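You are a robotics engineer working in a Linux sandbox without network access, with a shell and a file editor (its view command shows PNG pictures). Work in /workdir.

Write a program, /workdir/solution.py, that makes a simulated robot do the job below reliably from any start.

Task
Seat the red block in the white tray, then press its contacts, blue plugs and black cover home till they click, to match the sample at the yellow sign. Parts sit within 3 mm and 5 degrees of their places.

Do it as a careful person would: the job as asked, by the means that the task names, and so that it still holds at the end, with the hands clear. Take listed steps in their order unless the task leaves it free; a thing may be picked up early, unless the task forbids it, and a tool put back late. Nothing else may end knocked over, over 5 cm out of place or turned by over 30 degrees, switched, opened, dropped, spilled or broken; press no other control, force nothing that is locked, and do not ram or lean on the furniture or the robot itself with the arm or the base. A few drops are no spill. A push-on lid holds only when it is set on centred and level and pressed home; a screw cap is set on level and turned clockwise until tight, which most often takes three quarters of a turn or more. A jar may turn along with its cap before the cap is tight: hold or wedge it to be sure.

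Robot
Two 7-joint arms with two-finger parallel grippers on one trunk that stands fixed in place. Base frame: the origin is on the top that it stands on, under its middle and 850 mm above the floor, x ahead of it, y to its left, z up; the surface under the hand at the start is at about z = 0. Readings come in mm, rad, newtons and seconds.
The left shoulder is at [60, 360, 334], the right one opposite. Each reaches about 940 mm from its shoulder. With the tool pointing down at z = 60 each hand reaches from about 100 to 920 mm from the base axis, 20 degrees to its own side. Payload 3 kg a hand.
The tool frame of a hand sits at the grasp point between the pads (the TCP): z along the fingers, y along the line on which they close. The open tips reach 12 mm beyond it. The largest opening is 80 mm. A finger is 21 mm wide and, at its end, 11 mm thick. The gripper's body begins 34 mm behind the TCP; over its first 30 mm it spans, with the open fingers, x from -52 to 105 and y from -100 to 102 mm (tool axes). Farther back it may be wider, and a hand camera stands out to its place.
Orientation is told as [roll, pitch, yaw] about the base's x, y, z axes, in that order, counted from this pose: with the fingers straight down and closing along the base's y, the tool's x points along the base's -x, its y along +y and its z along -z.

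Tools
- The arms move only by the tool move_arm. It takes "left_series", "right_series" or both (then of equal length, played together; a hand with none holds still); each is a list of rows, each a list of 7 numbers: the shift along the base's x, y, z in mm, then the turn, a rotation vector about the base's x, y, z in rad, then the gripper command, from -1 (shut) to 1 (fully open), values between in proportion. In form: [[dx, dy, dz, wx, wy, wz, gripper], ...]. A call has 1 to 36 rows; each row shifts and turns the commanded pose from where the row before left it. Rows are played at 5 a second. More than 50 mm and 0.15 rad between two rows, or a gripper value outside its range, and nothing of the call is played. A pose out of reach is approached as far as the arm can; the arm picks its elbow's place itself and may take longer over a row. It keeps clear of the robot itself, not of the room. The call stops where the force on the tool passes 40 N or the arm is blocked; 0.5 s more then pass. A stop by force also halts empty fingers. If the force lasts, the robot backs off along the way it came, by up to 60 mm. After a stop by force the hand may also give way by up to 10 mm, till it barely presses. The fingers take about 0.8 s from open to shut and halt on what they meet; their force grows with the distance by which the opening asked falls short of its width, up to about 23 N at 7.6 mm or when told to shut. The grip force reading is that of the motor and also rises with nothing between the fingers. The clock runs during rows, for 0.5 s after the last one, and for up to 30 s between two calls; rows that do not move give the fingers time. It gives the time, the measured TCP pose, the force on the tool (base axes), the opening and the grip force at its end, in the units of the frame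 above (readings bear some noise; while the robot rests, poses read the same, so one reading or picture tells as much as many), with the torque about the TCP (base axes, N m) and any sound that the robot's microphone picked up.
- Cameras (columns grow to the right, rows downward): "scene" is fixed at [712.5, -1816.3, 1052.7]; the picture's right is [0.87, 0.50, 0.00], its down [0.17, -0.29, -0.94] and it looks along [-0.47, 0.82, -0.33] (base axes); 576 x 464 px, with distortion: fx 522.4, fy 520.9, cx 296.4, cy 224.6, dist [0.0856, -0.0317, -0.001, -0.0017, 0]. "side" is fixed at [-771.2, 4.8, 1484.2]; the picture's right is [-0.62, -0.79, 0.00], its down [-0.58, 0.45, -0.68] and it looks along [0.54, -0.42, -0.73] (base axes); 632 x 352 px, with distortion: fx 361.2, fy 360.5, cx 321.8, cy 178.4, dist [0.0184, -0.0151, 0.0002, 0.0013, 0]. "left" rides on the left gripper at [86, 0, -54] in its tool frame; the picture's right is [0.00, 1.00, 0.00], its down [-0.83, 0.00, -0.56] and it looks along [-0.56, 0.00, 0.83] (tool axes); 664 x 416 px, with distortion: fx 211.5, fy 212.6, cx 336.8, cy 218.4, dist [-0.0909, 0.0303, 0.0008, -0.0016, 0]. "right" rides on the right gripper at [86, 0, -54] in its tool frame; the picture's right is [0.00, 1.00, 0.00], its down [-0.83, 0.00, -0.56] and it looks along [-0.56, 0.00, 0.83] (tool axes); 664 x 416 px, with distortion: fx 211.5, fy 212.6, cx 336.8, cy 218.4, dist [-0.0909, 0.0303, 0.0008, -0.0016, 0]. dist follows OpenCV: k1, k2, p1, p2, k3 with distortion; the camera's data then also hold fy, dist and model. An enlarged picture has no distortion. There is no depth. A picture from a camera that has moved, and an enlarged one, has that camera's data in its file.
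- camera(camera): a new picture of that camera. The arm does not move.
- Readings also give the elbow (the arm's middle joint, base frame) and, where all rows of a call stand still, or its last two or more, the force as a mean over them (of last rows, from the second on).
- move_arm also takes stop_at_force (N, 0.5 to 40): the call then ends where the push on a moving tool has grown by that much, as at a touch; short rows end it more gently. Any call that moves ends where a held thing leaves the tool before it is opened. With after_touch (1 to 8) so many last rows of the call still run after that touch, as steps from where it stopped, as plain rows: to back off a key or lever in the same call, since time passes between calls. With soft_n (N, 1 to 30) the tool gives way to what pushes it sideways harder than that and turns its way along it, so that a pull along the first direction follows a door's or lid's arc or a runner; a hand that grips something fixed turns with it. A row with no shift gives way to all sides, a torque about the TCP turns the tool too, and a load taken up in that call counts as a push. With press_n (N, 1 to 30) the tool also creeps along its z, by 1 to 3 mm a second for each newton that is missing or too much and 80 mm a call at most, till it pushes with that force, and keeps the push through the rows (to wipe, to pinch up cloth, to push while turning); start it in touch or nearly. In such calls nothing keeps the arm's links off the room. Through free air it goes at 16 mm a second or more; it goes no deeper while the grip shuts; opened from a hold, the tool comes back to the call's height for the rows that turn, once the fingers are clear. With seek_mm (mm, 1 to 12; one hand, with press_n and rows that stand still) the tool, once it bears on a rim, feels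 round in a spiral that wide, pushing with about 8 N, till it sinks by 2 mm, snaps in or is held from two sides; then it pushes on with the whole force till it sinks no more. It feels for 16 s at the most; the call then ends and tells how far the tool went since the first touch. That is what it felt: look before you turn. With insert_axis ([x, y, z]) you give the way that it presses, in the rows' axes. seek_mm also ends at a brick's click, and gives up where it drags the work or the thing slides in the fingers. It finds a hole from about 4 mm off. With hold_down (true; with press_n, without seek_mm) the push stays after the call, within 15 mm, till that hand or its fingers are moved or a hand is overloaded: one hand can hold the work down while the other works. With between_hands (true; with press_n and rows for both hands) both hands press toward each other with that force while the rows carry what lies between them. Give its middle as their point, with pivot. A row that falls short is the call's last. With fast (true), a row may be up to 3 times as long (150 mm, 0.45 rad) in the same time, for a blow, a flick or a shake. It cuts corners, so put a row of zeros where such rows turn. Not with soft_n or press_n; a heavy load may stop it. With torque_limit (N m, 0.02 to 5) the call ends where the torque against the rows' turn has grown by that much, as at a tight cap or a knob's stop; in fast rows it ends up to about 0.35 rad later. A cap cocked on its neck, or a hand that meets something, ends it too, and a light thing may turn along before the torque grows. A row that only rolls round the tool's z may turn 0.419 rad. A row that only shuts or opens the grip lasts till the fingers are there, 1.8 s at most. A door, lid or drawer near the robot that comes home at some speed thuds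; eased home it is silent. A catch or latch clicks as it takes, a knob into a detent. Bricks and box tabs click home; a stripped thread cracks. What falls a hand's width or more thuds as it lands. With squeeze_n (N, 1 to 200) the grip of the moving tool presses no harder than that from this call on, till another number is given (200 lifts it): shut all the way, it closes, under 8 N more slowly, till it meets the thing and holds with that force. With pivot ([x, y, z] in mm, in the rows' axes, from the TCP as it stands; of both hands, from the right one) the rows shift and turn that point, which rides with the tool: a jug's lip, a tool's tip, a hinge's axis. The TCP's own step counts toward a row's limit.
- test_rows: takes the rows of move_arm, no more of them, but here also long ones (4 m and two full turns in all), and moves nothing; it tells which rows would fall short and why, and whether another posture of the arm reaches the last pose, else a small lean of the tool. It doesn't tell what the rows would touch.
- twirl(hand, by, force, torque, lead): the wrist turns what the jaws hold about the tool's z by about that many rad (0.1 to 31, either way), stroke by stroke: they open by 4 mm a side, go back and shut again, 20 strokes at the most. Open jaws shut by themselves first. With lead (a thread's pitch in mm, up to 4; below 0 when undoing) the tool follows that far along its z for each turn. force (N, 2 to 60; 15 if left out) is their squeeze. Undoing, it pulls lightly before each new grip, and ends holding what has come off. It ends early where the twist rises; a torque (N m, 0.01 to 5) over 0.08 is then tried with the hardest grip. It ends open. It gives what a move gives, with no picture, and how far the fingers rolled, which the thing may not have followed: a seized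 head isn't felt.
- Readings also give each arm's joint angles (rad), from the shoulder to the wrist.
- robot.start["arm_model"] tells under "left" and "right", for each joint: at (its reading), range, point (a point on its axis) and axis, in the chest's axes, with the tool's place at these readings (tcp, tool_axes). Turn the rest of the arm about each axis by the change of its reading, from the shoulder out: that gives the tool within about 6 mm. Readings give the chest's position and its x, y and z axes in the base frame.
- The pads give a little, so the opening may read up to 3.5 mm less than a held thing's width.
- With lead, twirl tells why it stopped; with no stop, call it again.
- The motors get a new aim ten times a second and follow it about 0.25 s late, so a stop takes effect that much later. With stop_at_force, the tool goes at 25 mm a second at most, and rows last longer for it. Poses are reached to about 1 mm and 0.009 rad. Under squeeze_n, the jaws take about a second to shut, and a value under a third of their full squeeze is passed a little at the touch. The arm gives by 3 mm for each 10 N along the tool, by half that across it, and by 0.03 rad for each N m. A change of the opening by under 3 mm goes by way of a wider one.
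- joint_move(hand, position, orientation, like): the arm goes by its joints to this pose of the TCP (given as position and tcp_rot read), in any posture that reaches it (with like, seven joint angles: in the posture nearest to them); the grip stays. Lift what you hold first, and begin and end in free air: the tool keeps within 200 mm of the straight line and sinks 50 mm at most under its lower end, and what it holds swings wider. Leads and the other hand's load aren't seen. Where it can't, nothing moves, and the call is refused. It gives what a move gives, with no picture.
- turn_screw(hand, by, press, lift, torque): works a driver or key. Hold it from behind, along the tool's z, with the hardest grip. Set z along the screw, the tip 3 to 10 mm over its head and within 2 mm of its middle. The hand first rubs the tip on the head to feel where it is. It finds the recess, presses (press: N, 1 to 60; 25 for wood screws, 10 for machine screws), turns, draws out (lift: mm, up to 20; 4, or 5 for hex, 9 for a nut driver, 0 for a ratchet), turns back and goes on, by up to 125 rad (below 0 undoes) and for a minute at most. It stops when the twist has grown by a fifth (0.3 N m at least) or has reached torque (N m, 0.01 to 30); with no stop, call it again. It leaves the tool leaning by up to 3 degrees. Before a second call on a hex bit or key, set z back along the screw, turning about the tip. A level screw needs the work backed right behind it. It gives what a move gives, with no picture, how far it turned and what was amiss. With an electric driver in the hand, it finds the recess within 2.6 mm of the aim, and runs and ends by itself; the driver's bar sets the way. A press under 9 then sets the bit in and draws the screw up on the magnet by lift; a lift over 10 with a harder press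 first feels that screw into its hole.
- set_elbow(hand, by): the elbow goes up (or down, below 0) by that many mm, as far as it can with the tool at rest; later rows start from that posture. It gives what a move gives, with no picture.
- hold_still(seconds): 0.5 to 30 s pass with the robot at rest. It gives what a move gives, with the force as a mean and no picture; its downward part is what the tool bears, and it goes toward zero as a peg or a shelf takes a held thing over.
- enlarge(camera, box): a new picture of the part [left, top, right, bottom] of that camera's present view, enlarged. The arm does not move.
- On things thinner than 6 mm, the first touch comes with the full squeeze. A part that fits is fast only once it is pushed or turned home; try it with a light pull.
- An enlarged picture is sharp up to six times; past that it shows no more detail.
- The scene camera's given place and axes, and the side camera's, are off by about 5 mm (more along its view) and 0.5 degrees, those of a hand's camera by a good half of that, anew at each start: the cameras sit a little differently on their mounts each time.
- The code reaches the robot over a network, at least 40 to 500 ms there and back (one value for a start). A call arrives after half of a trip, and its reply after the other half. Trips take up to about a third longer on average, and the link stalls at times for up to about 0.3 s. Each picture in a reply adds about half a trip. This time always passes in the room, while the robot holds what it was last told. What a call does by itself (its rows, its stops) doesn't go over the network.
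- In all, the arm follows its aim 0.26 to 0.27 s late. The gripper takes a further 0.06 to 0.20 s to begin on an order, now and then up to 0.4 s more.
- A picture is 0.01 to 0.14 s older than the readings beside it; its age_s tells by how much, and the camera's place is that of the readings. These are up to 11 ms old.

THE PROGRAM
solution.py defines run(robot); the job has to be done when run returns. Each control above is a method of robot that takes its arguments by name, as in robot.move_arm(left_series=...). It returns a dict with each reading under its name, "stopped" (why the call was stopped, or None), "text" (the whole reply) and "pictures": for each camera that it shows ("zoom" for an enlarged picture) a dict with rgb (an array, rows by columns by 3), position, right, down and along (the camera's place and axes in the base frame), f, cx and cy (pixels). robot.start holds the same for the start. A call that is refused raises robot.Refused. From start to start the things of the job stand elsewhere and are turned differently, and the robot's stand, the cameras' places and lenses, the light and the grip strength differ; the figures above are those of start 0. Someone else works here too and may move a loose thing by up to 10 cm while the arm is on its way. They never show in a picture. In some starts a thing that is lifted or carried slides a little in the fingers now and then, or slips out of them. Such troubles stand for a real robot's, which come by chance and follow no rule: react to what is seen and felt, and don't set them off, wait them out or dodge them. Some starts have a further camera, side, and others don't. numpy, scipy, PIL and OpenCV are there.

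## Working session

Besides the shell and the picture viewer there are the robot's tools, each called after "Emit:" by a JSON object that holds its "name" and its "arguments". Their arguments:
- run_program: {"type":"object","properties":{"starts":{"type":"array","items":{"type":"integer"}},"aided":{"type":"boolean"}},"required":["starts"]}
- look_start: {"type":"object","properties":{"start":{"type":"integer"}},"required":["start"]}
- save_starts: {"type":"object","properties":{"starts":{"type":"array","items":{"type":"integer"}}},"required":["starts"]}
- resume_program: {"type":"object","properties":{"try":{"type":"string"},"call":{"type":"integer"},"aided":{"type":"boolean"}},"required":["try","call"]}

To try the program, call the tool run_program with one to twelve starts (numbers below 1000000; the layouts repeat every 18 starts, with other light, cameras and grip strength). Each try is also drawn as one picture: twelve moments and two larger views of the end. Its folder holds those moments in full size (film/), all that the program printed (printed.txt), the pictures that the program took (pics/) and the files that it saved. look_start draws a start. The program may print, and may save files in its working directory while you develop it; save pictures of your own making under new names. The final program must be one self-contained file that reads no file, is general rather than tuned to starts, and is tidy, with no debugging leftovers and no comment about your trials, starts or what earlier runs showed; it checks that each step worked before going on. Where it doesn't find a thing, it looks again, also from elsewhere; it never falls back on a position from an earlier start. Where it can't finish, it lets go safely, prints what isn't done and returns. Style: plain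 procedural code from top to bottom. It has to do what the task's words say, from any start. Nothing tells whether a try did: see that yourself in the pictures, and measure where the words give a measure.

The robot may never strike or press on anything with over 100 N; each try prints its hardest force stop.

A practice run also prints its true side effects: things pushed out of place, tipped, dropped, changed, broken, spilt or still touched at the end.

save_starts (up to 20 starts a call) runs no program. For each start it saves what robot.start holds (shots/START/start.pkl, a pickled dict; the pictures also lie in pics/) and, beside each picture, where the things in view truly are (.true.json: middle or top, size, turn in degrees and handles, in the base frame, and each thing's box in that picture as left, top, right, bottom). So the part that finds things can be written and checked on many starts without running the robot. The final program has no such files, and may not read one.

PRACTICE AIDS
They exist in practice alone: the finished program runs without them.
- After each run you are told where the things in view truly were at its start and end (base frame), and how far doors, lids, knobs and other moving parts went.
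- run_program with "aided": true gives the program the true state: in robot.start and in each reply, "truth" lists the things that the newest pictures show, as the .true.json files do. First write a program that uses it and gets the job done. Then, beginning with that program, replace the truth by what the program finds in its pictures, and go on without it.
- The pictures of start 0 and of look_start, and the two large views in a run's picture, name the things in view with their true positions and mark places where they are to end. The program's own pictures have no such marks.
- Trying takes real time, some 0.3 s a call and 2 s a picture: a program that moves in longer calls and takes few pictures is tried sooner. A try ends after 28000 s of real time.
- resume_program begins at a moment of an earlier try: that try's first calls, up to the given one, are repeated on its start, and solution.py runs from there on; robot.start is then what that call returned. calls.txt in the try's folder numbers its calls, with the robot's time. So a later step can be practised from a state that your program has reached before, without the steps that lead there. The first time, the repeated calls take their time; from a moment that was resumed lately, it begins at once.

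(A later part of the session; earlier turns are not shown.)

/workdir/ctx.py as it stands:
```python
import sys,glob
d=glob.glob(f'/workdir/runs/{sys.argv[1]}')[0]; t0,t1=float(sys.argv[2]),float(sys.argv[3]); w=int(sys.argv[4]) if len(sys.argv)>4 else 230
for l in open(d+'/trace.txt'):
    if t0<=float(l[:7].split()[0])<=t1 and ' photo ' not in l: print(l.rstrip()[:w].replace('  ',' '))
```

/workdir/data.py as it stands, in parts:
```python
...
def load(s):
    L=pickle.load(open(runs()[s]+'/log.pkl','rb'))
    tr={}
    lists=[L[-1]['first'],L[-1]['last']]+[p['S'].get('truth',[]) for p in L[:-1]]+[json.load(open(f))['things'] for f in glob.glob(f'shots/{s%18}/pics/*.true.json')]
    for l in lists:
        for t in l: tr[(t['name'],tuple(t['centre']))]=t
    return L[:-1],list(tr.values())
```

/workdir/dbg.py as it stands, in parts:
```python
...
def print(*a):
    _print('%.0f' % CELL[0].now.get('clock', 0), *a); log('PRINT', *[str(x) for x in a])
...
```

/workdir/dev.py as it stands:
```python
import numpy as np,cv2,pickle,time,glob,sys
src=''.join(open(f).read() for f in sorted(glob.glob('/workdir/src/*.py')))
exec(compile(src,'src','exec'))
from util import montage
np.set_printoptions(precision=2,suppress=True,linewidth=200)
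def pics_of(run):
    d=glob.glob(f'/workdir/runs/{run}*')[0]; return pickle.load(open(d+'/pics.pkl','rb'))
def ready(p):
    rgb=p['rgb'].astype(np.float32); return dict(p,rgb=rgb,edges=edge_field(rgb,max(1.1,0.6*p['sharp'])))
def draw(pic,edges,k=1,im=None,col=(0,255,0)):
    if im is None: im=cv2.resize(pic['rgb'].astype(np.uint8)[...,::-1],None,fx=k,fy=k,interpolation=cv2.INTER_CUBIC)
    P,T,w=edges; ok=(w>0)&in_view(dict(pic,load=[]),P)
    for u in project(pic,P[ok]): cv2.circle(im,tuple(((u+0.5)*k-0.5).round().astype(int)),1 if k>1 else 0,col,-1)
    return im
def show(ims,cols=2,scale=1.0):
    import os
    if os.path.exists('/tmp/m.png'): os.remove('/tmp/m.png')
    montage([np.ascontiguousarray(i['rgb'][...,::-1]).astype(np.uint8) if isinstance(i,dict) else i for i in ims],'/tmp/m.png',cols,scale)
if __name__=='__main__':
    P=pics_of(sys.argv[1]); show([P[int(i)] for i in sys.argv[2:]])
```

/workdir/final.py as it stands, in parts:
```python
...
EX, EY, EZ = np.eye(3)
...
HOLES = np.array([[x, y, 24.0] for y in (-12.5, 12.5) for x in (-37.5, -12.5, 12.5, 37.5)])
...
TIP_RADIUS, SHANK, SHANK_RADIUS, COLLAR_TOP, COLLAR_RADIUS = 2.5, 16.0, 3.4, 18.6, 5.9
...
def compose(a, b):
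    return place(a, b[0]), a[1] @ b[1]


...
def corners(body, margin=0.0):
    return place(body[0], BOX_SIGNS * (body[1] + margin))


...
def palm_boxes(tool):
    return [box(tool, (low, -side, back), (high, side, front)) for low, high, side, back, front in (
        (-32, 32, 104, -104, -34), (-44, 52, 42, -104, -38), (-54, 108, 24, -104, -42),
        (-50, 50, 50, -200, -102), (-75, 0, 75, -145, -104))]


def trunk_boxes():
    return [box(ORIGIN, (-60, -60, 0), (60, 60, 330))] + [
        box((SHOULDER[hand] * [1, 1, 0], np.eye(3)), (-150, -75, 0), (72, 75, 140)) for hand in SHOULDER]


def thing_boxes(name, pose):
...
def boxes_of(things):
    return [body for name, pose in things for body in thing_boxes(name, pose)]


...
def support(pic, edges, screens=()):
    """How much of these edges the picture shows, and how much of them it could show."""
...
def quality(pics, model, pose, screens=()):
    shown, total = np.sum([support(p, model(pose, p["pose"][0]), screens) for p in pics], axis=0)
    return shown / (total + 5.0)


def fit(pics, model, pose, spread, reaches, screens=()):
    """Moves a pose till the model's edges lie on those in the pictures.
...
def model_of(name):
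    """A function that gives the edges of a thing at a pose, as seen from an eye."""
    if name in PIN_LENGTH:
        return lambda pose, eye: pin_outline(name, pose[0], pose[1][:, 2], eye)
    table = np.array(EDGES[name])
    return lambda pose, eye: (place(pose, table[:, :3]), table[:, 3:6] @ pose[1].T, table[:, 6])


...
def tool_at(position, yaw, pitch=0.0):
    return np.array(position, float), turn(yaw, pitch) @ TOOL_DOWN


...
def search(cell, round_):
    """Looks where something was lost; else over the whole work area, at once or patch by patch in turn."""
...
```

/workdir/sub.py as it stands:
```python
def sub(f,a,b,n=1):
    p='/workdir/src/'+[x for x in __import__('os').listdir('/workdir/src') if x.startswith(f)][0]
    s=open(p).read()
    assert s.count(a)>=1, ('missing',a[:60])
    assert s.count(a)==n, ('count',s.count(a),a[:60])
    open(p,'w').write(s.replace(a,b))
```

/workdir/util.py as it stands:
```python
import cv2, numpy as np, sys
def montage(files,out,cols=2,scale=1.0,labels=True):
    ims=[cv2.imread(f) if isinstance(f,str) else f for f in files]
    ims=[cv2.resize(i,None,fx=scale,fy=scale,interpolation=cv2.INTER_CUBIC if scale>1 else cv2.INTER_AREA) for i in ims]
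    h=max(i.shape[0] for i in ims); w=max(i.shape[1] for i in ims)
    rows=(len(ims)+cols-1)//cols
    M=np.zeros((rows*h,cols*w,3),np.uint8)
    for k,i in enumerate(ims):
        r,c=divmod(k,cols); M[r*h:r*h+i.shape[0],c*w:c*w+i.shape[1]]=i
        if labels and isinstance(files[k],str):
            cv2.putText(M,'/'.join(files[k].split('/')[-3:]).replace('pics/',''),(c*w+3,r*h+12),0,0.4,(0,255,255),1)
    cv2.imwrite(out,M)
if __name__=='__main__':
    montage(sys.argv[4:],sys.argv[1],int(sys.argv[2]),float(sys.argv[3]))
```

```bash
cd /workdir && cat > t15.py <<'E'
from dev import *
ims=[]
for run,i in (('016_start6',55),('016_start11',61)):
    P=pics_of(run); p=ready(P[i]); st=p['state']; b=st['parts']['block']
    scr=boxes_of([(k,compose(b,(HOLES[h]-SHANK*EZ,np.eye(3)))) for h,k in st['seated'].items()])
    pose=fit([p],model_of('block'),b,(3,3,.1,.01,.01,2),(2.5,1.5,1,.6,.5),scr)
    print(pose[0]-b[0],quality([p],model_of('block'),pose,scr),support(p,model_of('block')(pose,None),scr),p['rgb'].shape,p['sharp'])
    t=st['parts']['tray']; print('tray',quality([p],model_of('tray'),t,scr+thing_boxes('block',b)))
    im=draw(dict(p,screens=p['screens']+p['load']+scr),model_of('block')(pose,None),1)
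    ims.append(im)
show(ims,2)
E
python3 t15.py; python3 ctx.py 016_start0 225 325 200 | cut -c1-170 | grep -v "^ *[0-9.]* lower"
```

```text
[-0.19 -0.19 -0.  ] 0.16299322927029788 (np.float64(0.9779593756217873), np.float64(1.0)) (415, 664, 3) 3.084309083000707
tray 0.08369707773978075
[0. 0. 0.] 0.0 (np.float64(0.0), np.float64(0.0)) (415, 664, 3) 2.5423912520936196
tray 0.6322898386342276
 228.3  play r 12 <306.3 128.8 141.7|124.9 -0.1 0.2> err [ 0.1 0.2 -0.6] F [-0.6 0.2 0. ] w 12.90 e-108 [ 232. -259. 594.]
 228.3 find_pins [pic38,pic39] g[254.5 97.8 20.6  0.4]:0.76 s[224.6 116.  19.9  1.7]:0.26 s[247.9 138.7 21.5  1. ]:0.24 b[221.4 85.3 20.3  5.9]:0.22 s[250.  87.6 21.5  0.
 238.0  play r 5 <253.7 95.7 81.4|135.1 -23.6 -0.1> err [-0.8 -2.4 -0.4] F [-0.3 0.3 0.1] w 14.00 e-200 [ 302. -303. 546.]
 239.4  play r 2 6.0 <255.0 97.6 65.4|135.1 -24.1 -0.1> err [ 0.5 -0.5 -0.4] F [-0.2 -0.9 0. ] w 14.00 e-203 [ 307. -298. 539.]
 239.4 elbow -203.17 [ 307.4 -297.7 538.7]
 241.6 grasp gold <254.5 97.7 -0.4|0.0 -0.0 -0.4> [right,<254.5 97.9 36.8|135.0 -24.0 0.0>] 14
 243.5  play r 4 4.0 <254.5 97.6 36.8|135.1 -24.0 0.0> err [ 0. -0.3 -0. ] F [-0.2 -0.5 0. ] w 14.00 e-91 [ 224. -207. 574.]
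 244.5  play r 1 <254.4 97.6 36.8|135.1 -24.0 0.0> err [-0.1 -0.2 -0. ] F [0.6 0.1 0.6] w 4.90 e-91 [ 224. -207. 574.]
 244.5 closed <14.8 -0.0 33.7|-0.0 24.0 0.0> 4.90
 247.6  play r 10 <454.6 64.3 113.1|152.9 -23.9 0.0> err [-0.8 -0.6 -1.8] F [-0.7 -1.2 -0.5] w 4.90 e-64 [ 252. -247. 570.]
 247.6 base pic41 <414.6 71.3 14.1|-27.4 0.0 0.0> 0.66
 249.8  play r 5 4.0 <453.6 64.7 81.9|152.9 -23.9 0.0> err [-0.2 -0.4 1. ] F [-0.4 0.2 -0.5] w 4.90 e-72 [ 268. -242. 558.]
 252.2  play r 9 7.0 <454.1 65.2 66.3|152.8 -23.9 0.0> err [0.3 0.1 1.2] F [0.8 0. 2.5] w 4.90 e-72 [ 273. -236. 549.]
 254.5  play r 7 16.0 <454.4 65.1 57.9|152.8 -23.9 0.0> err [0.6 0. 7.4] F [ 1. -0.3 1.7] w 5.30 e-76 [ 280. -234. 540.] ['heard: snap', 'stopped in row 7 (right hand): t
 255.8  play r 1 <454.1 65.1 57.6|152.8 -23.9 0.0> err [-0.3 0. -0.3] F [ 0.5 0.3 -0.2] w 11.20 e-76 [ 280. -234. 540.]
 256.6  play r 1 <455.0 65.3 96.1|152.8 -23.8 -0.1> err [ 0.7 0.2 -1.7] F [ 1.1 -0.3 0.6] w 11.20 e-70 [ 263. -245. 564.]
 256.6 == seat_pin 3 blue real 572 cpu 73
 259.2  play r 5 <270.8 59.9 140.4|167.3 -0.2 -0.2> err [-0.1 0.8 0.4] F [-0.1 0.5 0.2] w 11.20 e-15 [ 128. -259. 635.]
 262.6  play r 12 <311.5 -14.1 141.1|77.2 0.1 0.2> err [-0.8 0.8 1.1] F [ 0.2 0.1 -0.5] w 11.20 e-0 [ 112. -289. 647.]
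 262.6 find_pins [pic42,pic43] b[254.4  1.9 18.6  0.7]:0.81 s[273.  23.7 19.2  4.3]:0.19 b[265.4  5.8 20.8  5. ]:0.11 s[290.8  7.7  4.2 96.6]:0.12
 269.1  play r 5 <253.1 3.2 61.6|90.1 -0.2 0.1> err [-1.  1. -0.5] F [0.8 0. 0. ] w 22.50 e-24 [ 153. -236. 621.]
 269.1 grasp blue <254.6 1.7 -0.4|0.0 -0.5 -0.5> [right,<254.4 2.0 33.1|90.0 0.0 -0.0>] 22
 271.1  play r 4 4.0 <254.6 0.8 33.9|90.1 -0.2 0.1> err [ 0.2 -1.1 0.8] F [-0.7 0.4 0.3] w 22.50 e-25 [ 168. -213. 608.]
 272.1  play r 1 <254.6 0.8 34.0|90.1 -0.2 0.1> err [ 0.1 -0.7 0.6] F [ 0.7 0.2 -0.4] w 6.90 e-25 [ 167. -214. 604.]
 272.1 closed <-1.0 0.0 34.2|0.0 0.2 -0.0> 6.90
 276.0  play r 10 <443.4 41.9 113.6|107.5 0.1 0.2> err [0.9 0. 1.4] F [-0.6 0. -0.4] w 6.90 e-27 [ 210. -242. 599.]
 276.0 base pic45 <415.3 71.5 14.1|-27.2 0.0 0.0> 0.49
 279.0  play r 5 4.0 <443.2 41.5 78.0|107.5 -0.1 -0.2> err [-0.1 -0.7 -0.2] F [-0.9 -0.1 -0.2] w 6.80 e-28 [ 226. -228. 584.]
 281.2  play r 8 7.0 <443.2 42.4 63.1|107.5 -0.1 -0.2> err [-0.1 0.2 0.7] F [-1.7 -1.1 3.5] w 6.70 e-31 [ 233. -224. 573.]
 283.4  play r 6 16.0 <443.2 42.6 54.1|107.5 -0.2 -0.1> err [-0.1 0.4 6.3] F [-0.9 -1.3 1.6] w 6.70 e-31 [ 238. -219. 569.] ['heard: snap', 'stopped in row 6 (right hand)
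 284.4  play r 1 <443.8 42.1 53.9|107.5 -0.2 -0.1> err [ 0.6 -0.5 -0.2] F [ 0.3 0.2 -0.5] w 12.70 e-31 [ 238. -219. 569.]
 285.2  play r 1 <441.5 42.1 93.5|107.5 -0.2 -0.1> err [-1.9 -0.3 -0.5] F [-0.7 -0.2 -0.2] w 12.70 e-29 [ 219. -235. 590.]
 285.2 == seat_pin 4 blue real 622 cpu 79
 288.1  play r 8 <167.1 43.2 140.2|132.7 -0.1 0.0> err [ 1.4 -0.5 0.4] F [-0.2 -0.2 -0.1] w 12.70 e1 [ 79. -283. 651.]
 290.9  play r 9 <265.1 216.5 139.0|132.7 -0.1 0.2> err [ 0.4 -0.2 -0.8] F [-0.1 -0.2 -0.1] w 12.70 e-50 [ 177. -180. 578.]
 290.9 find_pins [pic46,pic47] b[207.2 87.8 19.  0.2]:0.73 s[232.7 123.7 20.6  2.8]:0.24 s[221.2 99.5  5.2 89.3]:0.26 b[209.6 75.9 18.5  2.1]:0.17 s[249. 126.8  4.7 89.4]
 304.2  play r 15 <206.1 88.0 96.6|75.3 -35.9 -0.2> err [-1.2 0.3 -1.8] F [-0.5 0.5 0.2] w 22.20 e-265 [ 339. -358. 504.]
 306.1  play r 4 6.0 <206.9 87.9 66.2|75.3 -35.9 -0.1> err [-0.4 0.2 -0.2] F [ 0.5 -0.8 -0.3] w 22.20 e-278 [ 357. -346. 477.]
 306.1 elbow -278.00 [ 357.1 -346.2 477.1]
 307.6 grasp blue <207.2 87.8 0.0|-0.0 0.1 0.1> [right,<207.2 87.8 37.4|75.0 -36.0 0.0>] 22
 309.6  play r 4 4.0 <207.5 88.5 38.3|75.2 -36.0 0.0> err [0.3 0.8 0.9] F [ 0.4 -0.7 -0.6] w 22.20 e-206 [ 306. -271. 526.]
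 310.8  play r 1 <207.5 88.5 38.4|75.2 -36.0 0.0> err [0.2 0.5 0.6] F [ 0.4 -0.4 0.4] w 6.60 e-206 [ 306. -271. 526.]
 310.8 closed <23.3 0.0 30.7|0.0 36.0 -0.0> 6.60
 314.4  play r 12 <387.9 100.9 116.0|62.4 -36.0 0.1> err [-0.1 0.4 -0.6] F [ 0.6 0.3 -0.1] w 6.60 e-201 [ 320. -341. 532.]
 314.4 elbow -200.59 [ 319.9 -340.7 532.5]
 315.8 base pic49 <415.9 71.7 14.1|-26.2 0.0 0.0> 0.61
 318.0  play r 5 4.0 <388.7 99.6 83.6|62.4 -36.0 0.1> err [ 0.5 -0.5 1. ] F [ 0.1 0.2 -0.7] w 6.60 e-151 [ 300. -284. 543.]
 320.4  play r 9 7.0 <387.6 99.8 68.4|62.4 -36.0 0.1> err [-0.6 -0.3 1.6] F [-0.3 -0.7 1.9] w 6.60 e-180 [ 321. -304. 522.]
 322.5  play r 7 16.0 <387.4 99.7 61.5|62.8 -36.1 -0.4> err [-0.8 -0.4 9.3] F [0.2 0.1 0.2] w 6.60 e-199 [ 336. -314. 510.] ['heard: snap', 'stopped in row 7 (right hand)
 323.7  play r 1 <388.3 100.0 61.8|62.5 -36.4 0.0> err [0.9 0.3 0.3] F [ 0.2 -0.3 0.7] w 12.50 e-196 [ 334. -314. 505.]
 324.5  play r 1 <388.6 99.3 100.6|62.4 -36.3 0.1> err [ 0.8 -0.5 -1. ] F [ 0.9 -0.4 -0.6] w 12.50 e-178 [ 310. -316. 538.]
 324.5 == seat_cover real 697 cpu 89
```

View /tmp/m.png

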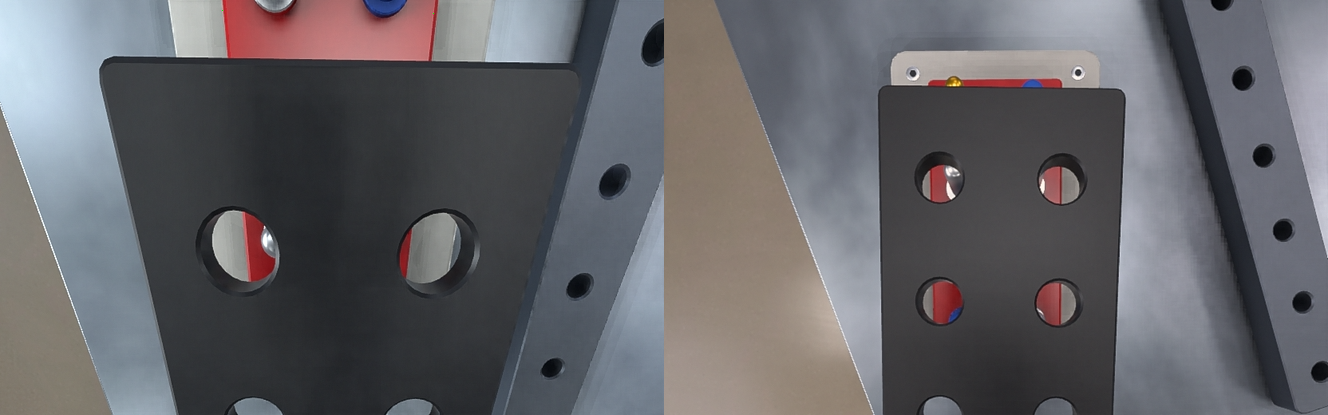

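View /workdir/runs/016_start0/film.png

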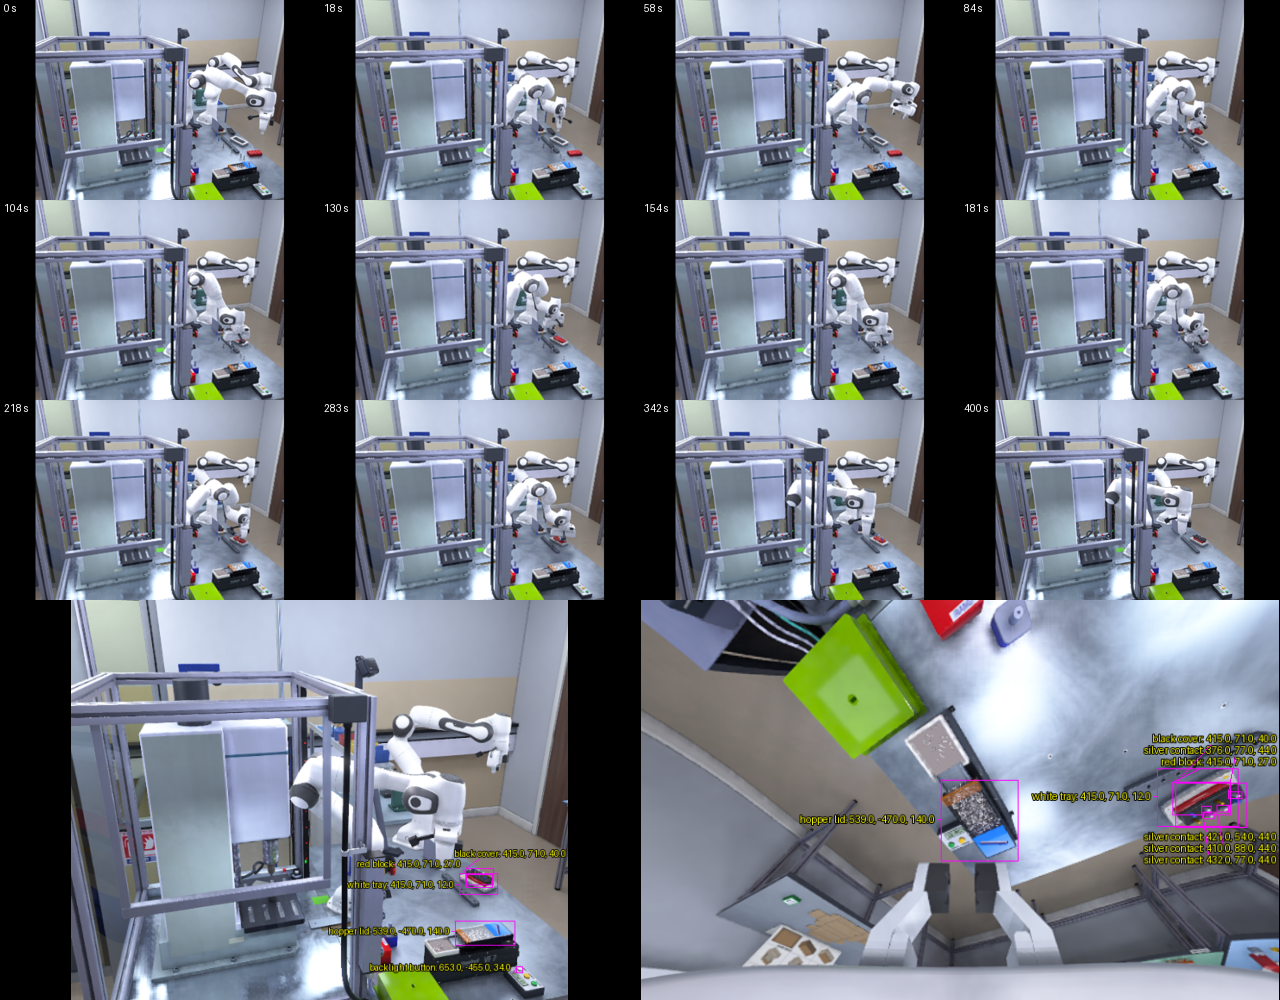

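```bash
cd /workdir && python3 ctx.py 016_start0 324 401 200 | cut -c1-170 | grep -v "^ *[0-9.]* lower"; python3 ctx.py 016_start0 0 60 200 | cut -c1-150 | grep play; python3 -c "
import pickle,numpy as np
s=pickle.load(open('shots/0/start.pkl','rb')); print(s['arm_model']['right'])"
```

```text
 324.5  play r 1 <388.6 99.3 100.6|62.4 -36.3 0.1> err [ 0.8 -0.5 -1. ] F [ 0.9 -0.4 -0.6] w 12.50 e-178 [ 310. -316. 538.]
 324.5 == seat_cover real 697 cpu 89
 327.4  play r 6 <363.9 207.2 139.7|75.0 0.2 0.1> err [-1.  0.7 -2.3] F [-0.6 0.2 0.9] w 12.50 e-142 [ 292. -227. 516.]
 328.9  play r 3 <248.0 237.3 142.7|74.9 0.0 -0.2> err [-1. -0.2 0.7] F [ 0.8 -0.5 0.3] w 12.50 e-147 [ 264. -202. 528.]
 328.9 best_part [pic50,pic51] cover <306.8 225.5 -0.6|124.9 -0.0 -0.0> 0.90
 328.9 find_pins [pic50,pic51] s[248.5 202.2 20.4  2.3]:0.22 s[347. 271.6  1.4 94. ]:0.16 s[308.5 177.2 23.8  3.1]:0.15 s[278.3 172.5 20.5  1.5]:0.15 s[269.9 228.7 24.9  
 342.3  play r 29 <420.6 -520.5 371.0|16.2 0.3 -0.3> err [ 70.6 59.5 -29. ] F [-0.1 -0.2 0.7] w 12.50 e-217 [ -58. -545. 575.] ['the right forearm leant on something, up 
 347.9  play l 24 <398.4 72.9 153.0|175.9 0.0 -0.3> err [-1.1 0.2 -2.5] F [ 0.5 -0.5 -0.6] w 80.00 e-3 [126. 300. 650.] ['hardest press of base, trunk or arm so far: 193 
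 354.2  play l 27 <433.4 77.8 145.3|16.5 -0.1 0.2> err [-1.6 0.5 -0.8] F [ 0.5 0.2 -0.1] w 80.00 e-11 [141. 285. 640.] ['hardest press of base, trunk or arm so far: 193 N
 357.7  play l 13 <422.0 47.4 128.3|-74.2 -0.1 0.2> err [-1.4 1.5 1. ] F [-1.1 -0.1 0.5] w 80.00 e-4 [157. 271. 632.] ['hardest press of base, trunk or arm so far: 193 N'
 359.8  play l 5 <405.0 26.4 206.1|-104.0 14.9 0.1> err [-0.2 -1.9 -0.3] F [0.4 0. 0.5] w 80.00 e-7 [127. 285. 646.] ['hardest press of base, trunk or arm so far: 193 N',
 359.8 find_part [pic52] tray <416.4 69.1 0.5|-26.9 -0.0 0.0> 0.64
 359.8 find_part [pic53] tray <413.9 72.5 1.1|-27.3 0.0 0.0> 0.62
 359.8 find_part [pic54] tray <417.5 72.5 0.7|-26.9 -0.0 0.0> 0.67
 359.8 find_part [pic55] tray <418.3 71.7 0.7|-26.8 0.0 -0.0> 0.62
 359.8 calib left <-1.3 -0.8 1.3|0.1 -0.3 -0.3> <415.7 71.3 0.0|-27.1 0.0 0.0>
 364.9  play l 9 <334.4 185.3 62.0|-55.0 15.1 0.0> err [-0.7 0.3 0. ] F [ 0.3 0. -1.4] w 68.00 e-8 [155. 290. 639.] ['hardest press of base, trunk or arm so far: 193 N', 
 364.9 grasp cover <306.8 225.5 -0.6|124.9 -0.0 -0.0> [left,<330.8 191.1 18.7|-55.1 15.0 0.0>] 68
 367.5  play l 6 4.0 <330.9 191.2 18.2|-55.0 15.1 0.0> err [-0.1 -0.4 -0.5] F [ 0.1 -0.3 -1.1] w 68.00 e-27 [187. 249. 616.] ['hardest press of base, trunk or arm so far:
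 369.2  play l 1 <330.8 191.2 18.1|-55.0 15.0 0.0> err [-0.1 -0.3 -0.4] F [-0.4 -0.3 0.2] w 49.60 e-27 [187. 249. 616.] ['hardest press of base, trunk or arm so far: 193 
 369.2 closed <35.8 0.0 29.7|180.0 15.0 -0.0> 49.60
 370.5  play r 3 <412.6 -527.8 376.1|15.2 0.3 -0.5> err [ 62.6 52.2 -23.9] F [-0.6 -0.4 0.2] w 12.50 e-222 [ -67. -546. 569.] ['the right forearm leant on something, up t
 373.4  play l 9 <496.6 33.8 117.7|-26.1 14.9 0.1> err [2.4 0.7 0.2] F [ 0.2 0.2 -0.6] w 49.60 e-21 [212. 220. 585.] ['the right forearm leant on something, up to 5 N', '
 373.4 base pic57 <416.0 72.2 14.1|-27.0 0.0 0.0> 0.62
 374.9  play l 3 <453.7 53.0 107.4|-27.1 15.4 -0.1> err [0. 0. 0.9] F [-0.8 0.6 -0.8] w 49.60 e-24 [193. 226. 602.] ['hardest press of base, trunk or arm so far: 193 N', 
 375.9  play l 2 6.0 <453.5 52.8 98.4|-27.1 14.7 0.1> err [-0.2 -0.2 -0.1] F [-0.5 -0.2 0.1] w 49.60 e-23 [195. 225. 601.] ['hardest press of base, trunk or arm so far: 1
 375.9 held <36.6 0.5 28.7|-179.8 15.2 -0.1>
 377.2  play l 2 5.0 <453.2 51.5 86.7|-26.5 15.1 0.4> err [-0.7 -0.9 -0.5] F [ 0.2 -0.3 -0.7] w 49.60 e-24 [203. 217. 592.] ['hardest press of base, trunk or arm so far: 
 380.2  play l 12 4.0 <452.9 51.7 57.0|-26.5 15.1 0.4> err [-1. -0.7 -0.2] F [-0.5 -0.6 -1.1] w 49.60 e-28 [210. 207. 580.] ['hardest press of base, trunk or arm so far: 
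 381.2  play l 1 <452.9 51.7 56.9|-26.6 15.4 -0.0> err [-0.6 -0.4 -0.2] F [ 0.5 -0.1 0.6] w 59.00 e-25 [214. 207. 578.] ['hardest press of base, trunk or arm so far: 193 
 382.0  play l 1 <452.2 51.9 91.1|-26.6 15.3 0.0> err [-1.1 -0. -0.9] F [-0.3 -0.1 0.3] w 59.00 e-21 [202. 222. 596.] ['hardest press of base, trunk or arm so far: 193 N'
 383.5  play l 3 <415.3 71.0 86.8|-27.2 -0.2 -0.1> err [-0.7 -1.2 0.7] F [-0.3 -0.8 0.2] w 38.00 e-20 [168. 246. 619.] ['hardest press of base, trunk or arm so far: 193 N
 386.7  play l 13 30.0 <416.3 71.4 62.1|-27.3 0.0 -0.1> err [ 0.3 -0.8 13. ] F [-0.4 0.1 1.3] w 38.00 e-20 [183. 234. 610.] ['heard: snap', 'hardest press of base, trunk 
 387.5  play l 1 <417.0 70.1 98.9|-27.3 -0.2 -0.1> err [ 0.7 -1.3 1.8] F [ 0.6 -0.6 0.3] w 38.00 e-18 [160. 256. 626.] ['hardest press of base, trunk or arm so far: 193 N
 389.4  play r 2 <412.1 -527.8 376.3|15.4 0.5 -0.6> err [ 62.1 52.2 -23.7] F [-0.4 0.6 -0.5] w 12.50 e-208 [ -65. -531. 582.] ['the right forearm leant on something, up t
 391.4  play l 3 <440.3 127.1 171.7|-27.2 -0.1 -0.2> err [ 0.7 -0.  0.5] F [-0.5 0.8 0.4] w 38.00 e4 [127. 323. 652.] ['hardest press of base, trunk or arm so far: 193 N'
 393.1  play l 3 <384.2 19.0 170.8|-27.1 -0.0 0.1> err [-0.7 -1.3 -0.4] F [-0.5 0.  0.3] w 38.00 e0 [126. 290. 644.] ['hardest press of base, trunk or arm so far: 193 N',
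 393.1 best_part [pic59,pic60] cover <416.2 71.2 30.0|153.1 -0.0 -0.6> 0.89
 398.2  play l 17 <352.1 579.6 400.1|-7.7 -0.1 0.0> err [ 2.1 -0.4 0.1] F [ 0.3 0.2 -0.8] w 38.00 e169 [-110. 444. 600.] ['hardest press of base, trunk or arm so far: 193
 399.9  play r 2 <402.4 -536.9 380.6|14.2 0.7 -0.9> err [ 52.4 43.1 -19.4] F [-0.4 0.7 0. ] w 12.50 e-213 [ -76. -530. 576.] ['the right forearm leant on something, up to
 399.9 PRINT Done.
  2.9  play l 11 <348.4 580.6 399.0|-7.8 -0.2 -0.2> err [-1.6 0.6 -1. ] F [ 0.2 -0.2 0.3] w 80.00 e85 [-79. 361. 631.]
  5.2  play r 8 <413.0 -37.3 406.2|45.0 14.0 -0.1> err [ 0.3 -0.5 1.7] F [ 0.7 0.4 -1.1] w 79.90 e11 [ 90. -318. 657.]
 11.2  play r 8 <431.8 66.6 156.7|-4.6 0.0 -0.2> err [ 0.6 1.1 -1.4] F [-0.4 0. -0.5] w 79.90 e-34 [ 199. -252. 608.]
 17.5  play r 27 <394.1 60.0 148.8|-164.6 0.1 -0.1> err [-0.4 -0.5 0.1] F [ 0.2 -0.8 -0.2] w 79.90 e-110 [ 242. -308. 600.]
 21.0  play r 13 <406.0 93.9 130.9|105.1 0.0 0.1> err [-0.5 1.2 1. ] F [-0.1 0.3 -0.4] w 79.90 e-75 [ 234. -255. 589.]
 22.9  play r 5 <423.8 110.4 209.4|75.1 14.9 0.1> err [-1.5 -0.4 0.5] F [0.7 0.2 0.2] w 79.90 e-46 [ 220. -228. 585.]
 26.7  play r 5 <333.4 182.9 301.1|55.9 28.6 0.2> err [-1.9 -0.2 -0.3] F [ 0. -0.6 -0.5] w 79.90 e-56 [ 216. -174. 551.]
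 29.0  play r 7 <488.2 -48.9 322.5|56.0 9.3 0.3> err [ 0.7 0.6 -0.5] F [-0.6 0.6 0. ] w 79.90 e-3 [ 141. -304. 649.]
 31.1  play r 6 <281.5 88.6 323.5|55.6 8.9 -0.4> err [ 1.2 1.7 -0.4] F [ 0.3 0.3 -0.3] w 79.90 e9 [ 82. -294. 652.]
 33.4  play r 7 <542.8 44.6 302.2|55.6 29.3 0.1> err [ 0.4 -1.9 1.4] F [ 0.6 -0.1 0.4] w 79.90 e-24 [ 275. -212. 530.]
 60.0  play r 9 <263.1 251.0 170.0|45.1 34.1 -0.5> err [-0.6 -0.5 -0.8] F [1.4 0.7 0.1] w 79.90 e-76 [ 223. -108. 468.]
{'at': [0.08412, 0.04538, 0.08901, 2.01044, -0.00454, 1.08612, 0.17506], 'range': [[-2.86234, 2.86234], [-1.72788, 1.72788], [-2.86234, 2.86234], [0.10472, 3.03687], [-2.86234, 2.86234], [-0.57596, 3.12414], [-3.64774, 2.07694]], 'point': [[60.0, -360.0, 0.0], [60.0, -360.0, 0.0], [74.3, -358.8, 315.7], [155.4, -344.6, 312.0], [527.9, -279.1, 206.1], [527.9, -279.1, 206.1], [614.6, -263.7, 99.1]], 'axis': [[0.0, 0.0, 1.0], [-0.0841, 0.9965, 0.0], [0.0451, 0.0038, 0.999], [-0.1722, 0.9851, 0.004], [0.8713, 0.1542, -0.4659], [-0.1743, 0.9847, 0.0], [0.0, 0.0, -1.0]], 'slides': [False, False, False, False, False, False, False], 'tcp': [614.6, -263.7, -0.9], 'tool_axes': [[-1.0, -0.0001, 0.0], [-0.0001, 1.0, 0.0], [0.0, 0.0, -1.0]]}
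```

```bash
cd /workdir && python3 - <<'E'
import re,glob,numpy as np
for d in sorted(glob.glob('runs/016_*'),key=lambda d:int(d.split('start')[1])):
    E=[]
    for l in open(d+'/trace.txt'):
        m=re.search(r'play (\w) .* e(-?\d+) \[(.*?)\]',l)
        if m: E.append((m.group(1),int(m.group(2)),*[float(x) for x in m.group(3).split()],float(l[:6])))
    for h in 'rl':
        e=np.array([x[1:] for x in E if x[0]==h])
        if len(e): print(d[9:],h,'min elbow x',e[e[:,1].argmin()],'max |y|',e[np.abs(e[:,2]).argmax()],'swivel',e[:,0].min(),e[:,0].max())
E
```

```text
start0 r min elbow x [-213.   -76.  -530.   576.   399.9] max |y| [-222.   -67.  -546.   569.   370.5] swivel -278.0 48.0
start0 l min elbow x [ 169.  -110.   444.   600.   398.2] max |y| [ 169.  -110.   444.   600.   398.2] swivel -28.0 169.0
start2 r min elbow x [  -6.   -36.  -294.   638.   125.5] max |y| [-213.   334.  -368.   514.   440.2] swivel -312.0 43.0
start2 l min elbow x [ 78.  -76.  355.  634.    3.2] max |y| [ 15.   54.  414.  658.  153.4] swivel -26.0 78.0
start3 r min elbow x [-188.  -112.  -466.   588.   514.8] max |y| [-188.  -112.  -466.   588.   514.8] swivel -188.0 40.0
start3 l min elbow x [ 92.  -82.  367.  626.    2.9] max |y| [ 92.  -82.  367.  626.    2.9] swivel 92.0 92.0
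start4 r min elbow x [ 101.  -175.  -383.   559.   390.9] max |y| [-167.    13.  -520.   617.  1005.6] swivel -175.0 252.0
start4 l min elbow x [109.  -90.  383.  624.    4.6] max |y| [109.  -90.  383.  624.    4.6] swivel -90.0 322.0
start5 r min elbow x [ -19.   -44.  -306.   641.   325.8] max |y| [ -37.   181.  -332.   636.   219.4] swivel -111.0 12.0
start5 l min elbow x [ 147.  -104.   420.   614.   498.7] max |y| [ 147.  -104.   420.   614.   498.7] swivel -31.0 147.0
start6 r min elbow x [ -27.  -49. -312.  638.  617.] max |y| [-110.   163.  -421.   635.   245.4] swivel -176.0 97.0
start6 l min elbow x [ 87. -79. 364. 627.   3.] max |y| [ 87. -79. 364. 627.   3.] swivel 87.0 87.0
start7 r min elbow x [ -21.   -44.  -309.   637.   503.9] max |y| [-175.   329.  -381.   515.   487.1] swivel -175.0 66.0
start7 l min elbow x [ 78. -76. 355. 634.   4.] max |y| [ 78. -76. 355. 634.   4.] swivel 78.0 78.0
start8 r min elbow x [  86.    26.  -225.   630.   377.8] max |y| [-110.   271.  -398.   579.   162.5] swivel -148.0 86.0
start8 l min elbow x [ 69.  -70.  348.  632.    3.2] max |y| [ 69.  -70.  348.  632.    3.2] swivel 69.0 69.0
start9 r min elbow x [  24.   -19.  -270.   635.   507.9] max |y| [ -80.  240. -343.  606.   89.] swivel -119.0 50.0
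start9 l min elbow x [ 67.  -71.  345.  635.    3.4] max |y| [ 67.  -71.  345.  635.    3.4] swivel 67.0 67.0
start10 r min elbow x [-162. -109. -435.  608.  366.] max |y| [-162. -109. -435.  608.  366.] swivel -175.0 27.0
start10 l min elbow x [ 75.  -74.  352.  630.    3.2] max |y| [ 75.  -74.  352.  630.    3.2] swivel 75.0 75.0
start11 r min elbow x [ -43.   -56.  -326.   639.   750.8] max |y| [  20.    51.  -340.   661.   471.5] swivel -98.0 55.0
start11 l min elbow x [ 73.  -75.  350.  636.    3.4] max |y| [ 73.  -75.  350.  636.    3.4] swivel -11.0 73.0
start15 r min elbow x [ 101.    36.  -253.   641.   297.7] max |y| [ -43.   153.  -334.   645.   296.4] swivel -129.0 154.0
start15 l min elbow x [ 167.  -110.   440.   599.   413.1] max |y| [225.  127.  581.  564.  286.7] swivel -60.0 225.0
```

```bash
cd /workdir && grep -n -A8 "palm_boxes" e3.py | head -40; cat body.py | head -40; cat > t16.py <<'E'
from dev import *
import matplotlib; matplotlib.use('Agg'); import matplotlib.pyplot as plt
fig,ax=plt.subplots(2,3,figsize=(18,12))
for a,run in zip(ax.ravel(),('016_start2','016_start3','016_start6','016_start11','016_start4','016_start0')):
    P=pics_of(run)
    st=[p['state'] for p in P if 'cover' in p['state']['parts'] and 'block' in p['state']['parts']]
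    st=max(st,key=lambda s:len(s['seated']))
    b=st['parts']['block']
    things=list(st['parts'].items())+[(k,compose(b,(HOLES[h]-SHANK*EZ,np.eye(3)))) for h,k in st['seated'].items()]+[p[:2] for p in st['pins'] if p[2]>0.3]
    for body in boxes_of(things)+trunk_boxes():
        c=corners(body)[[1,3,7,5,1]]; a.plot(c[:,0],c[:,1],'r' if c[:,2].max()>100 else 'b' if c[:,2].max()>55 else 'k',lw=0.8)
    cv=st['parts']['cover']
    for body in palm_boxes(compose(cv,tool_at((0,0,17),0)))[:3]:
        c=corners(body)[[1,3,7,5,1]]; a.plot(c[:,0],c[:,1],'g',lw=0.8)
    a.set_aspect('equal'); a.set_title(run); a.set_xlim(cv[0][0]-280,cv[0][0]+220); a.set_ylim(cv[0][1]-250,cv[0][1]+250)
plt.tight_layout(); plt.savefig('/tmp/m.png',dpi=75)
E
python3 t16.py
```

```text
SH={'left':np.array([60,360.]),'right':np.array([60,-360.])}
def az(h,p): d=np.array(p[:2])-SH[h]; return np.degrees(np.arctan2(d[1],d[0]))
def cur_yaw(h):
    p,R=pose(h); y=np.degrees(np.arctan2(-R[0,1],R[1,1]))
    g=az(h,p)+np.degrees(S[h+'_joint angles'][6])*(1 if h=='left' else -1)
    return g+(y-g+180)%360-180
def go2(robot,h,p,yaw,pitch=0):
    p0,R=pose(h); y0=cur_yaw(h); t0=Rot.from_matrix(Rot.from_euler('z',-y0,degrees=True).as_matrix()@R@R0).as_rotvec(); t1=np.radians([0,pitch,0])
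    n=int(np.ceil(max(np.linalg.norm(p-p0)/48,np.hypot(np.radians(yaw-y0),np.linalg.norm(t1-t0))/0.14,1)))
    Q=[Rot.from_euler('z',y0+(yaw-y0)*k/n,degrees=True)*Rot.from_rotvec(t0+(t1-t0)*k/n) for k in range(n+1)]
    rows=[[*((p-p0)/n),*(Q[k+1]*Q[k].inv()).as_rotvec(),GR[h]] for k in range(n)]
    for i in range(0,n,36): r=mv(robot,h,rows[i:i+36])
    q,R=pose(h); e=np.linalg.norm(q-p); a=np.degrees(Rot.from_matrix(R@ori(yaw,pitch).T).magnitude())
    if e>5 or a>1.5 or r['stopped']: print('OFF',p.round(),round(yaw),pitch,round(e),round(a),r['stopped'],S[h+'_joint angles'])
def shot(robot,h,pts,tag):
    p,R=pose(h); pic=dict(robot.start['pictures'][h]); pic['position']=p+R@CAM_P; pic['along']=R@CAM_A; pic['right']=R[:,1]; pic['down']=np.cross(pic['along'],pic['right'])
    u=proj(pic,pts); box=np.clip([*u.min(0),*u.max(0)],0,[664,416,664,416])
    q=keep(upd(robot.enlarge(camera=h,box=[int(round(b)) for b in box])),'zoom',tag); q['hand']=h; q['box']=box; q['tcp']=(p,R); q['joints']=S[h+'_joint angles']
    return q
def cam_to(robot,h,c,yaw,pitch): go2(robot,h,np.array(c,float)-ori(yaw,pitch)@CAM_P,yaw,pitch)
def run(robot):
    upd(robot.start); h='right'
    tr={t['name']:t for t in robot.start['truth']}
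    go(robot,'left',[380,520,400],ori(0),g=1)
    cam_to(robot,h,[340,-110,480],45,14)
    r=upd(robot.camera(camera=h)); keep(r,h,'raw'); tr.update({t['name']:t for t in r['truth']}); truth=r['truth']
    q=keep(upd(robot.enlarge(camera=h,box=[116,0,548,270])),'zoom','over')
    B,K,T=[np.array(tr[n]['centre'][:2]) for n in('red block','black cover','white tray')]
    u=(K-B)/np.linalg.norm(K-B); v=np.array([u[1],-u[0]]); C=(B+K)/2-110*v; yaw=np.degrees(np.arctan2(v[1],v[0]))
    def rect(u0,u1,v0,v1): return [[*(C+a*u+b*v),z] for a in(u0,(u0+u1)/2,u1) for b in(v0,v1) for z in(0,40)]
    for k,(a,b) in enumerate([(-190,-70),(120,-50),(-60,110)]):
        cam_to(robot,h,[*(C+a*u+b*v),390],yaw,[14,14,34][k])
        shot(robot,h,rect(-310,310,-190,190),'wide%d'%k)
        shot(robot,h,rect(-310,10,-180,60),'tile%d'%k); shot(robot,h,rect(-10,310,-180,60),'tile%d'%k)
    cam_to(robot,h,[*(C+260*u+70*v),330],yaw,34)
    shot(robot,h,rect(150,430,-60,110),'sample')
    for dy,pitch,d in[(-100,0,200),(0,30,220),(100,0,190),(10,0,160)]:
        y=az(h,T)+45+dy; R=ori(y,pitch); a=CAM_A+0.25*np.array([0.8264,0,0.563]); a/=np.linalg.norm(a)
        cam_to(robot,h,np.array([*T,24])-R@a*d,y,pitch)
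        shot(robot,h,[[*loc(T,tr['white tray']['yaw'],x,y),24] for x in(-78,78) for y in(-50,50)],'tray')Traceback (most recent call last):
  File "/workdir/t16.py", line 2, in <module>
    import matplotlib; matplotlib.use('Agg'); import matplotlib.pyplot as plt
    ^^^^^^^^^^^^^^^^^
ModuleNotFoundError: No module named 'matplotlib'
```

View /tmp/m.png

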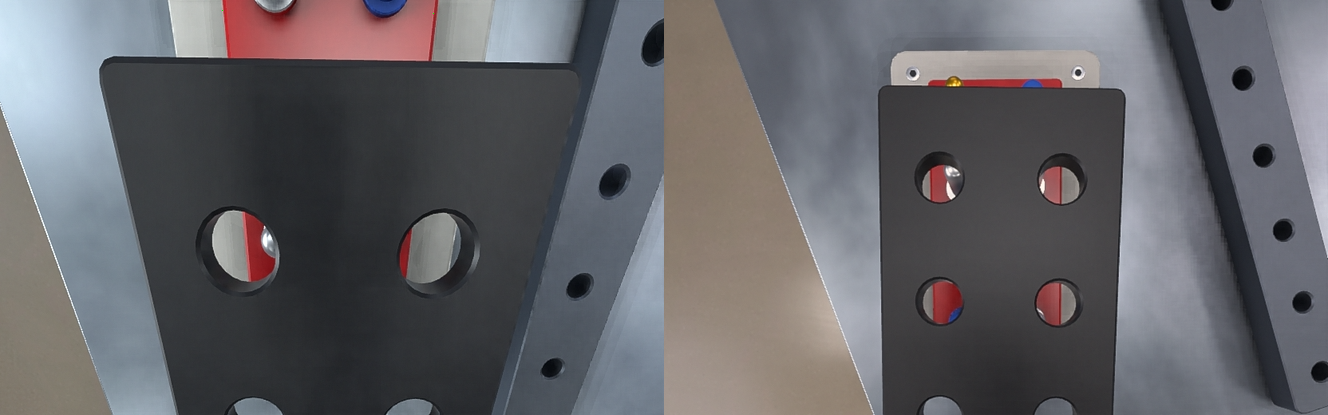

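```bash
cd /workdir && cat > t16.py <<'E'
from dev import *
def plan(bodies,extra,c,half=260,k=0.9,title=''):
    n=int(2*half*k); im=np.full((n,n,3),255,np.uint8)
    def px(p): return np.c_[n/2+(p[:,0]-c[0])*k,n/2-(p[:,1]-c[1])*k].round().astype(np.int32)
    for body in bodies:
        q=corners(body); z=q[:,2].max(); cv2.polylines(im,[cv2.convexHull(px(q))],True,(0,0,255) if z>100 else (255,0,0) if z>55 else (0,0,0))
    for body in extra: cv2.polylines(im,[cv2.convexHull(px(corners(body)))],True,(0,160,0))
    cv2.putText(im,title,(5,15),0,0.5,(0,0,0)); return im
def things_of(st):
    b=st['parts']['block']
    return list(st['parts'].items())+[(k,compose(b,(HOLES[h]-SHANK*EZ,np.eye(3)))) for h,k in st['seated'].items()]+[p[:2] for p in st['pins'] if p[2]>0.3]
if __name__=='__main__':
  ims=[]
  for run in ('016_start2','016_start3','016_start6','016_start11','016_start4','016_start0'):
    P=pics_of(run)
    st=[p['state'] for p in P if 'cover' in p['state']['parts'] and 'block' in p['state']['parts']]
    st=max(st,key=lambda s:len(s['seated']))
    cv=st['parts']['cover']
    ims.append(plan(boxes_of(things_of(st))+trunk_boxes(),palm_boxes(compose(cv,tool_at((0,0,17),0)))[:3],cv[0]-[40,0,0],title=run))
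  show(ims,3)
E
python3 t16.py; grep -n -B1 -A6 "palm" e3.py | head -40; grep -n -A4 "def palm_boxes" runs/015_start0/solution.py
```

```text
145:def palm_boxes(tool):
146-    camera = compose(tool, (np.array([92.0, 0, -63.0]), turn(0, -34.0)))
147-    return [box(tool, (-21, -104, -104), (21, 104, -35)), box(tool, (-53, -17, -82), (-21, 17, -41)),
148-            box(tool, (21, -8, -100), (85, 8, -68)), box(camera, (-14, -14, -14), (14, 14, 14)),
149-            box(tool, (-46, -46, -200), (46, 46, -102)), box(tool, (-75, -75, -145), (0, 75, -106))]
```

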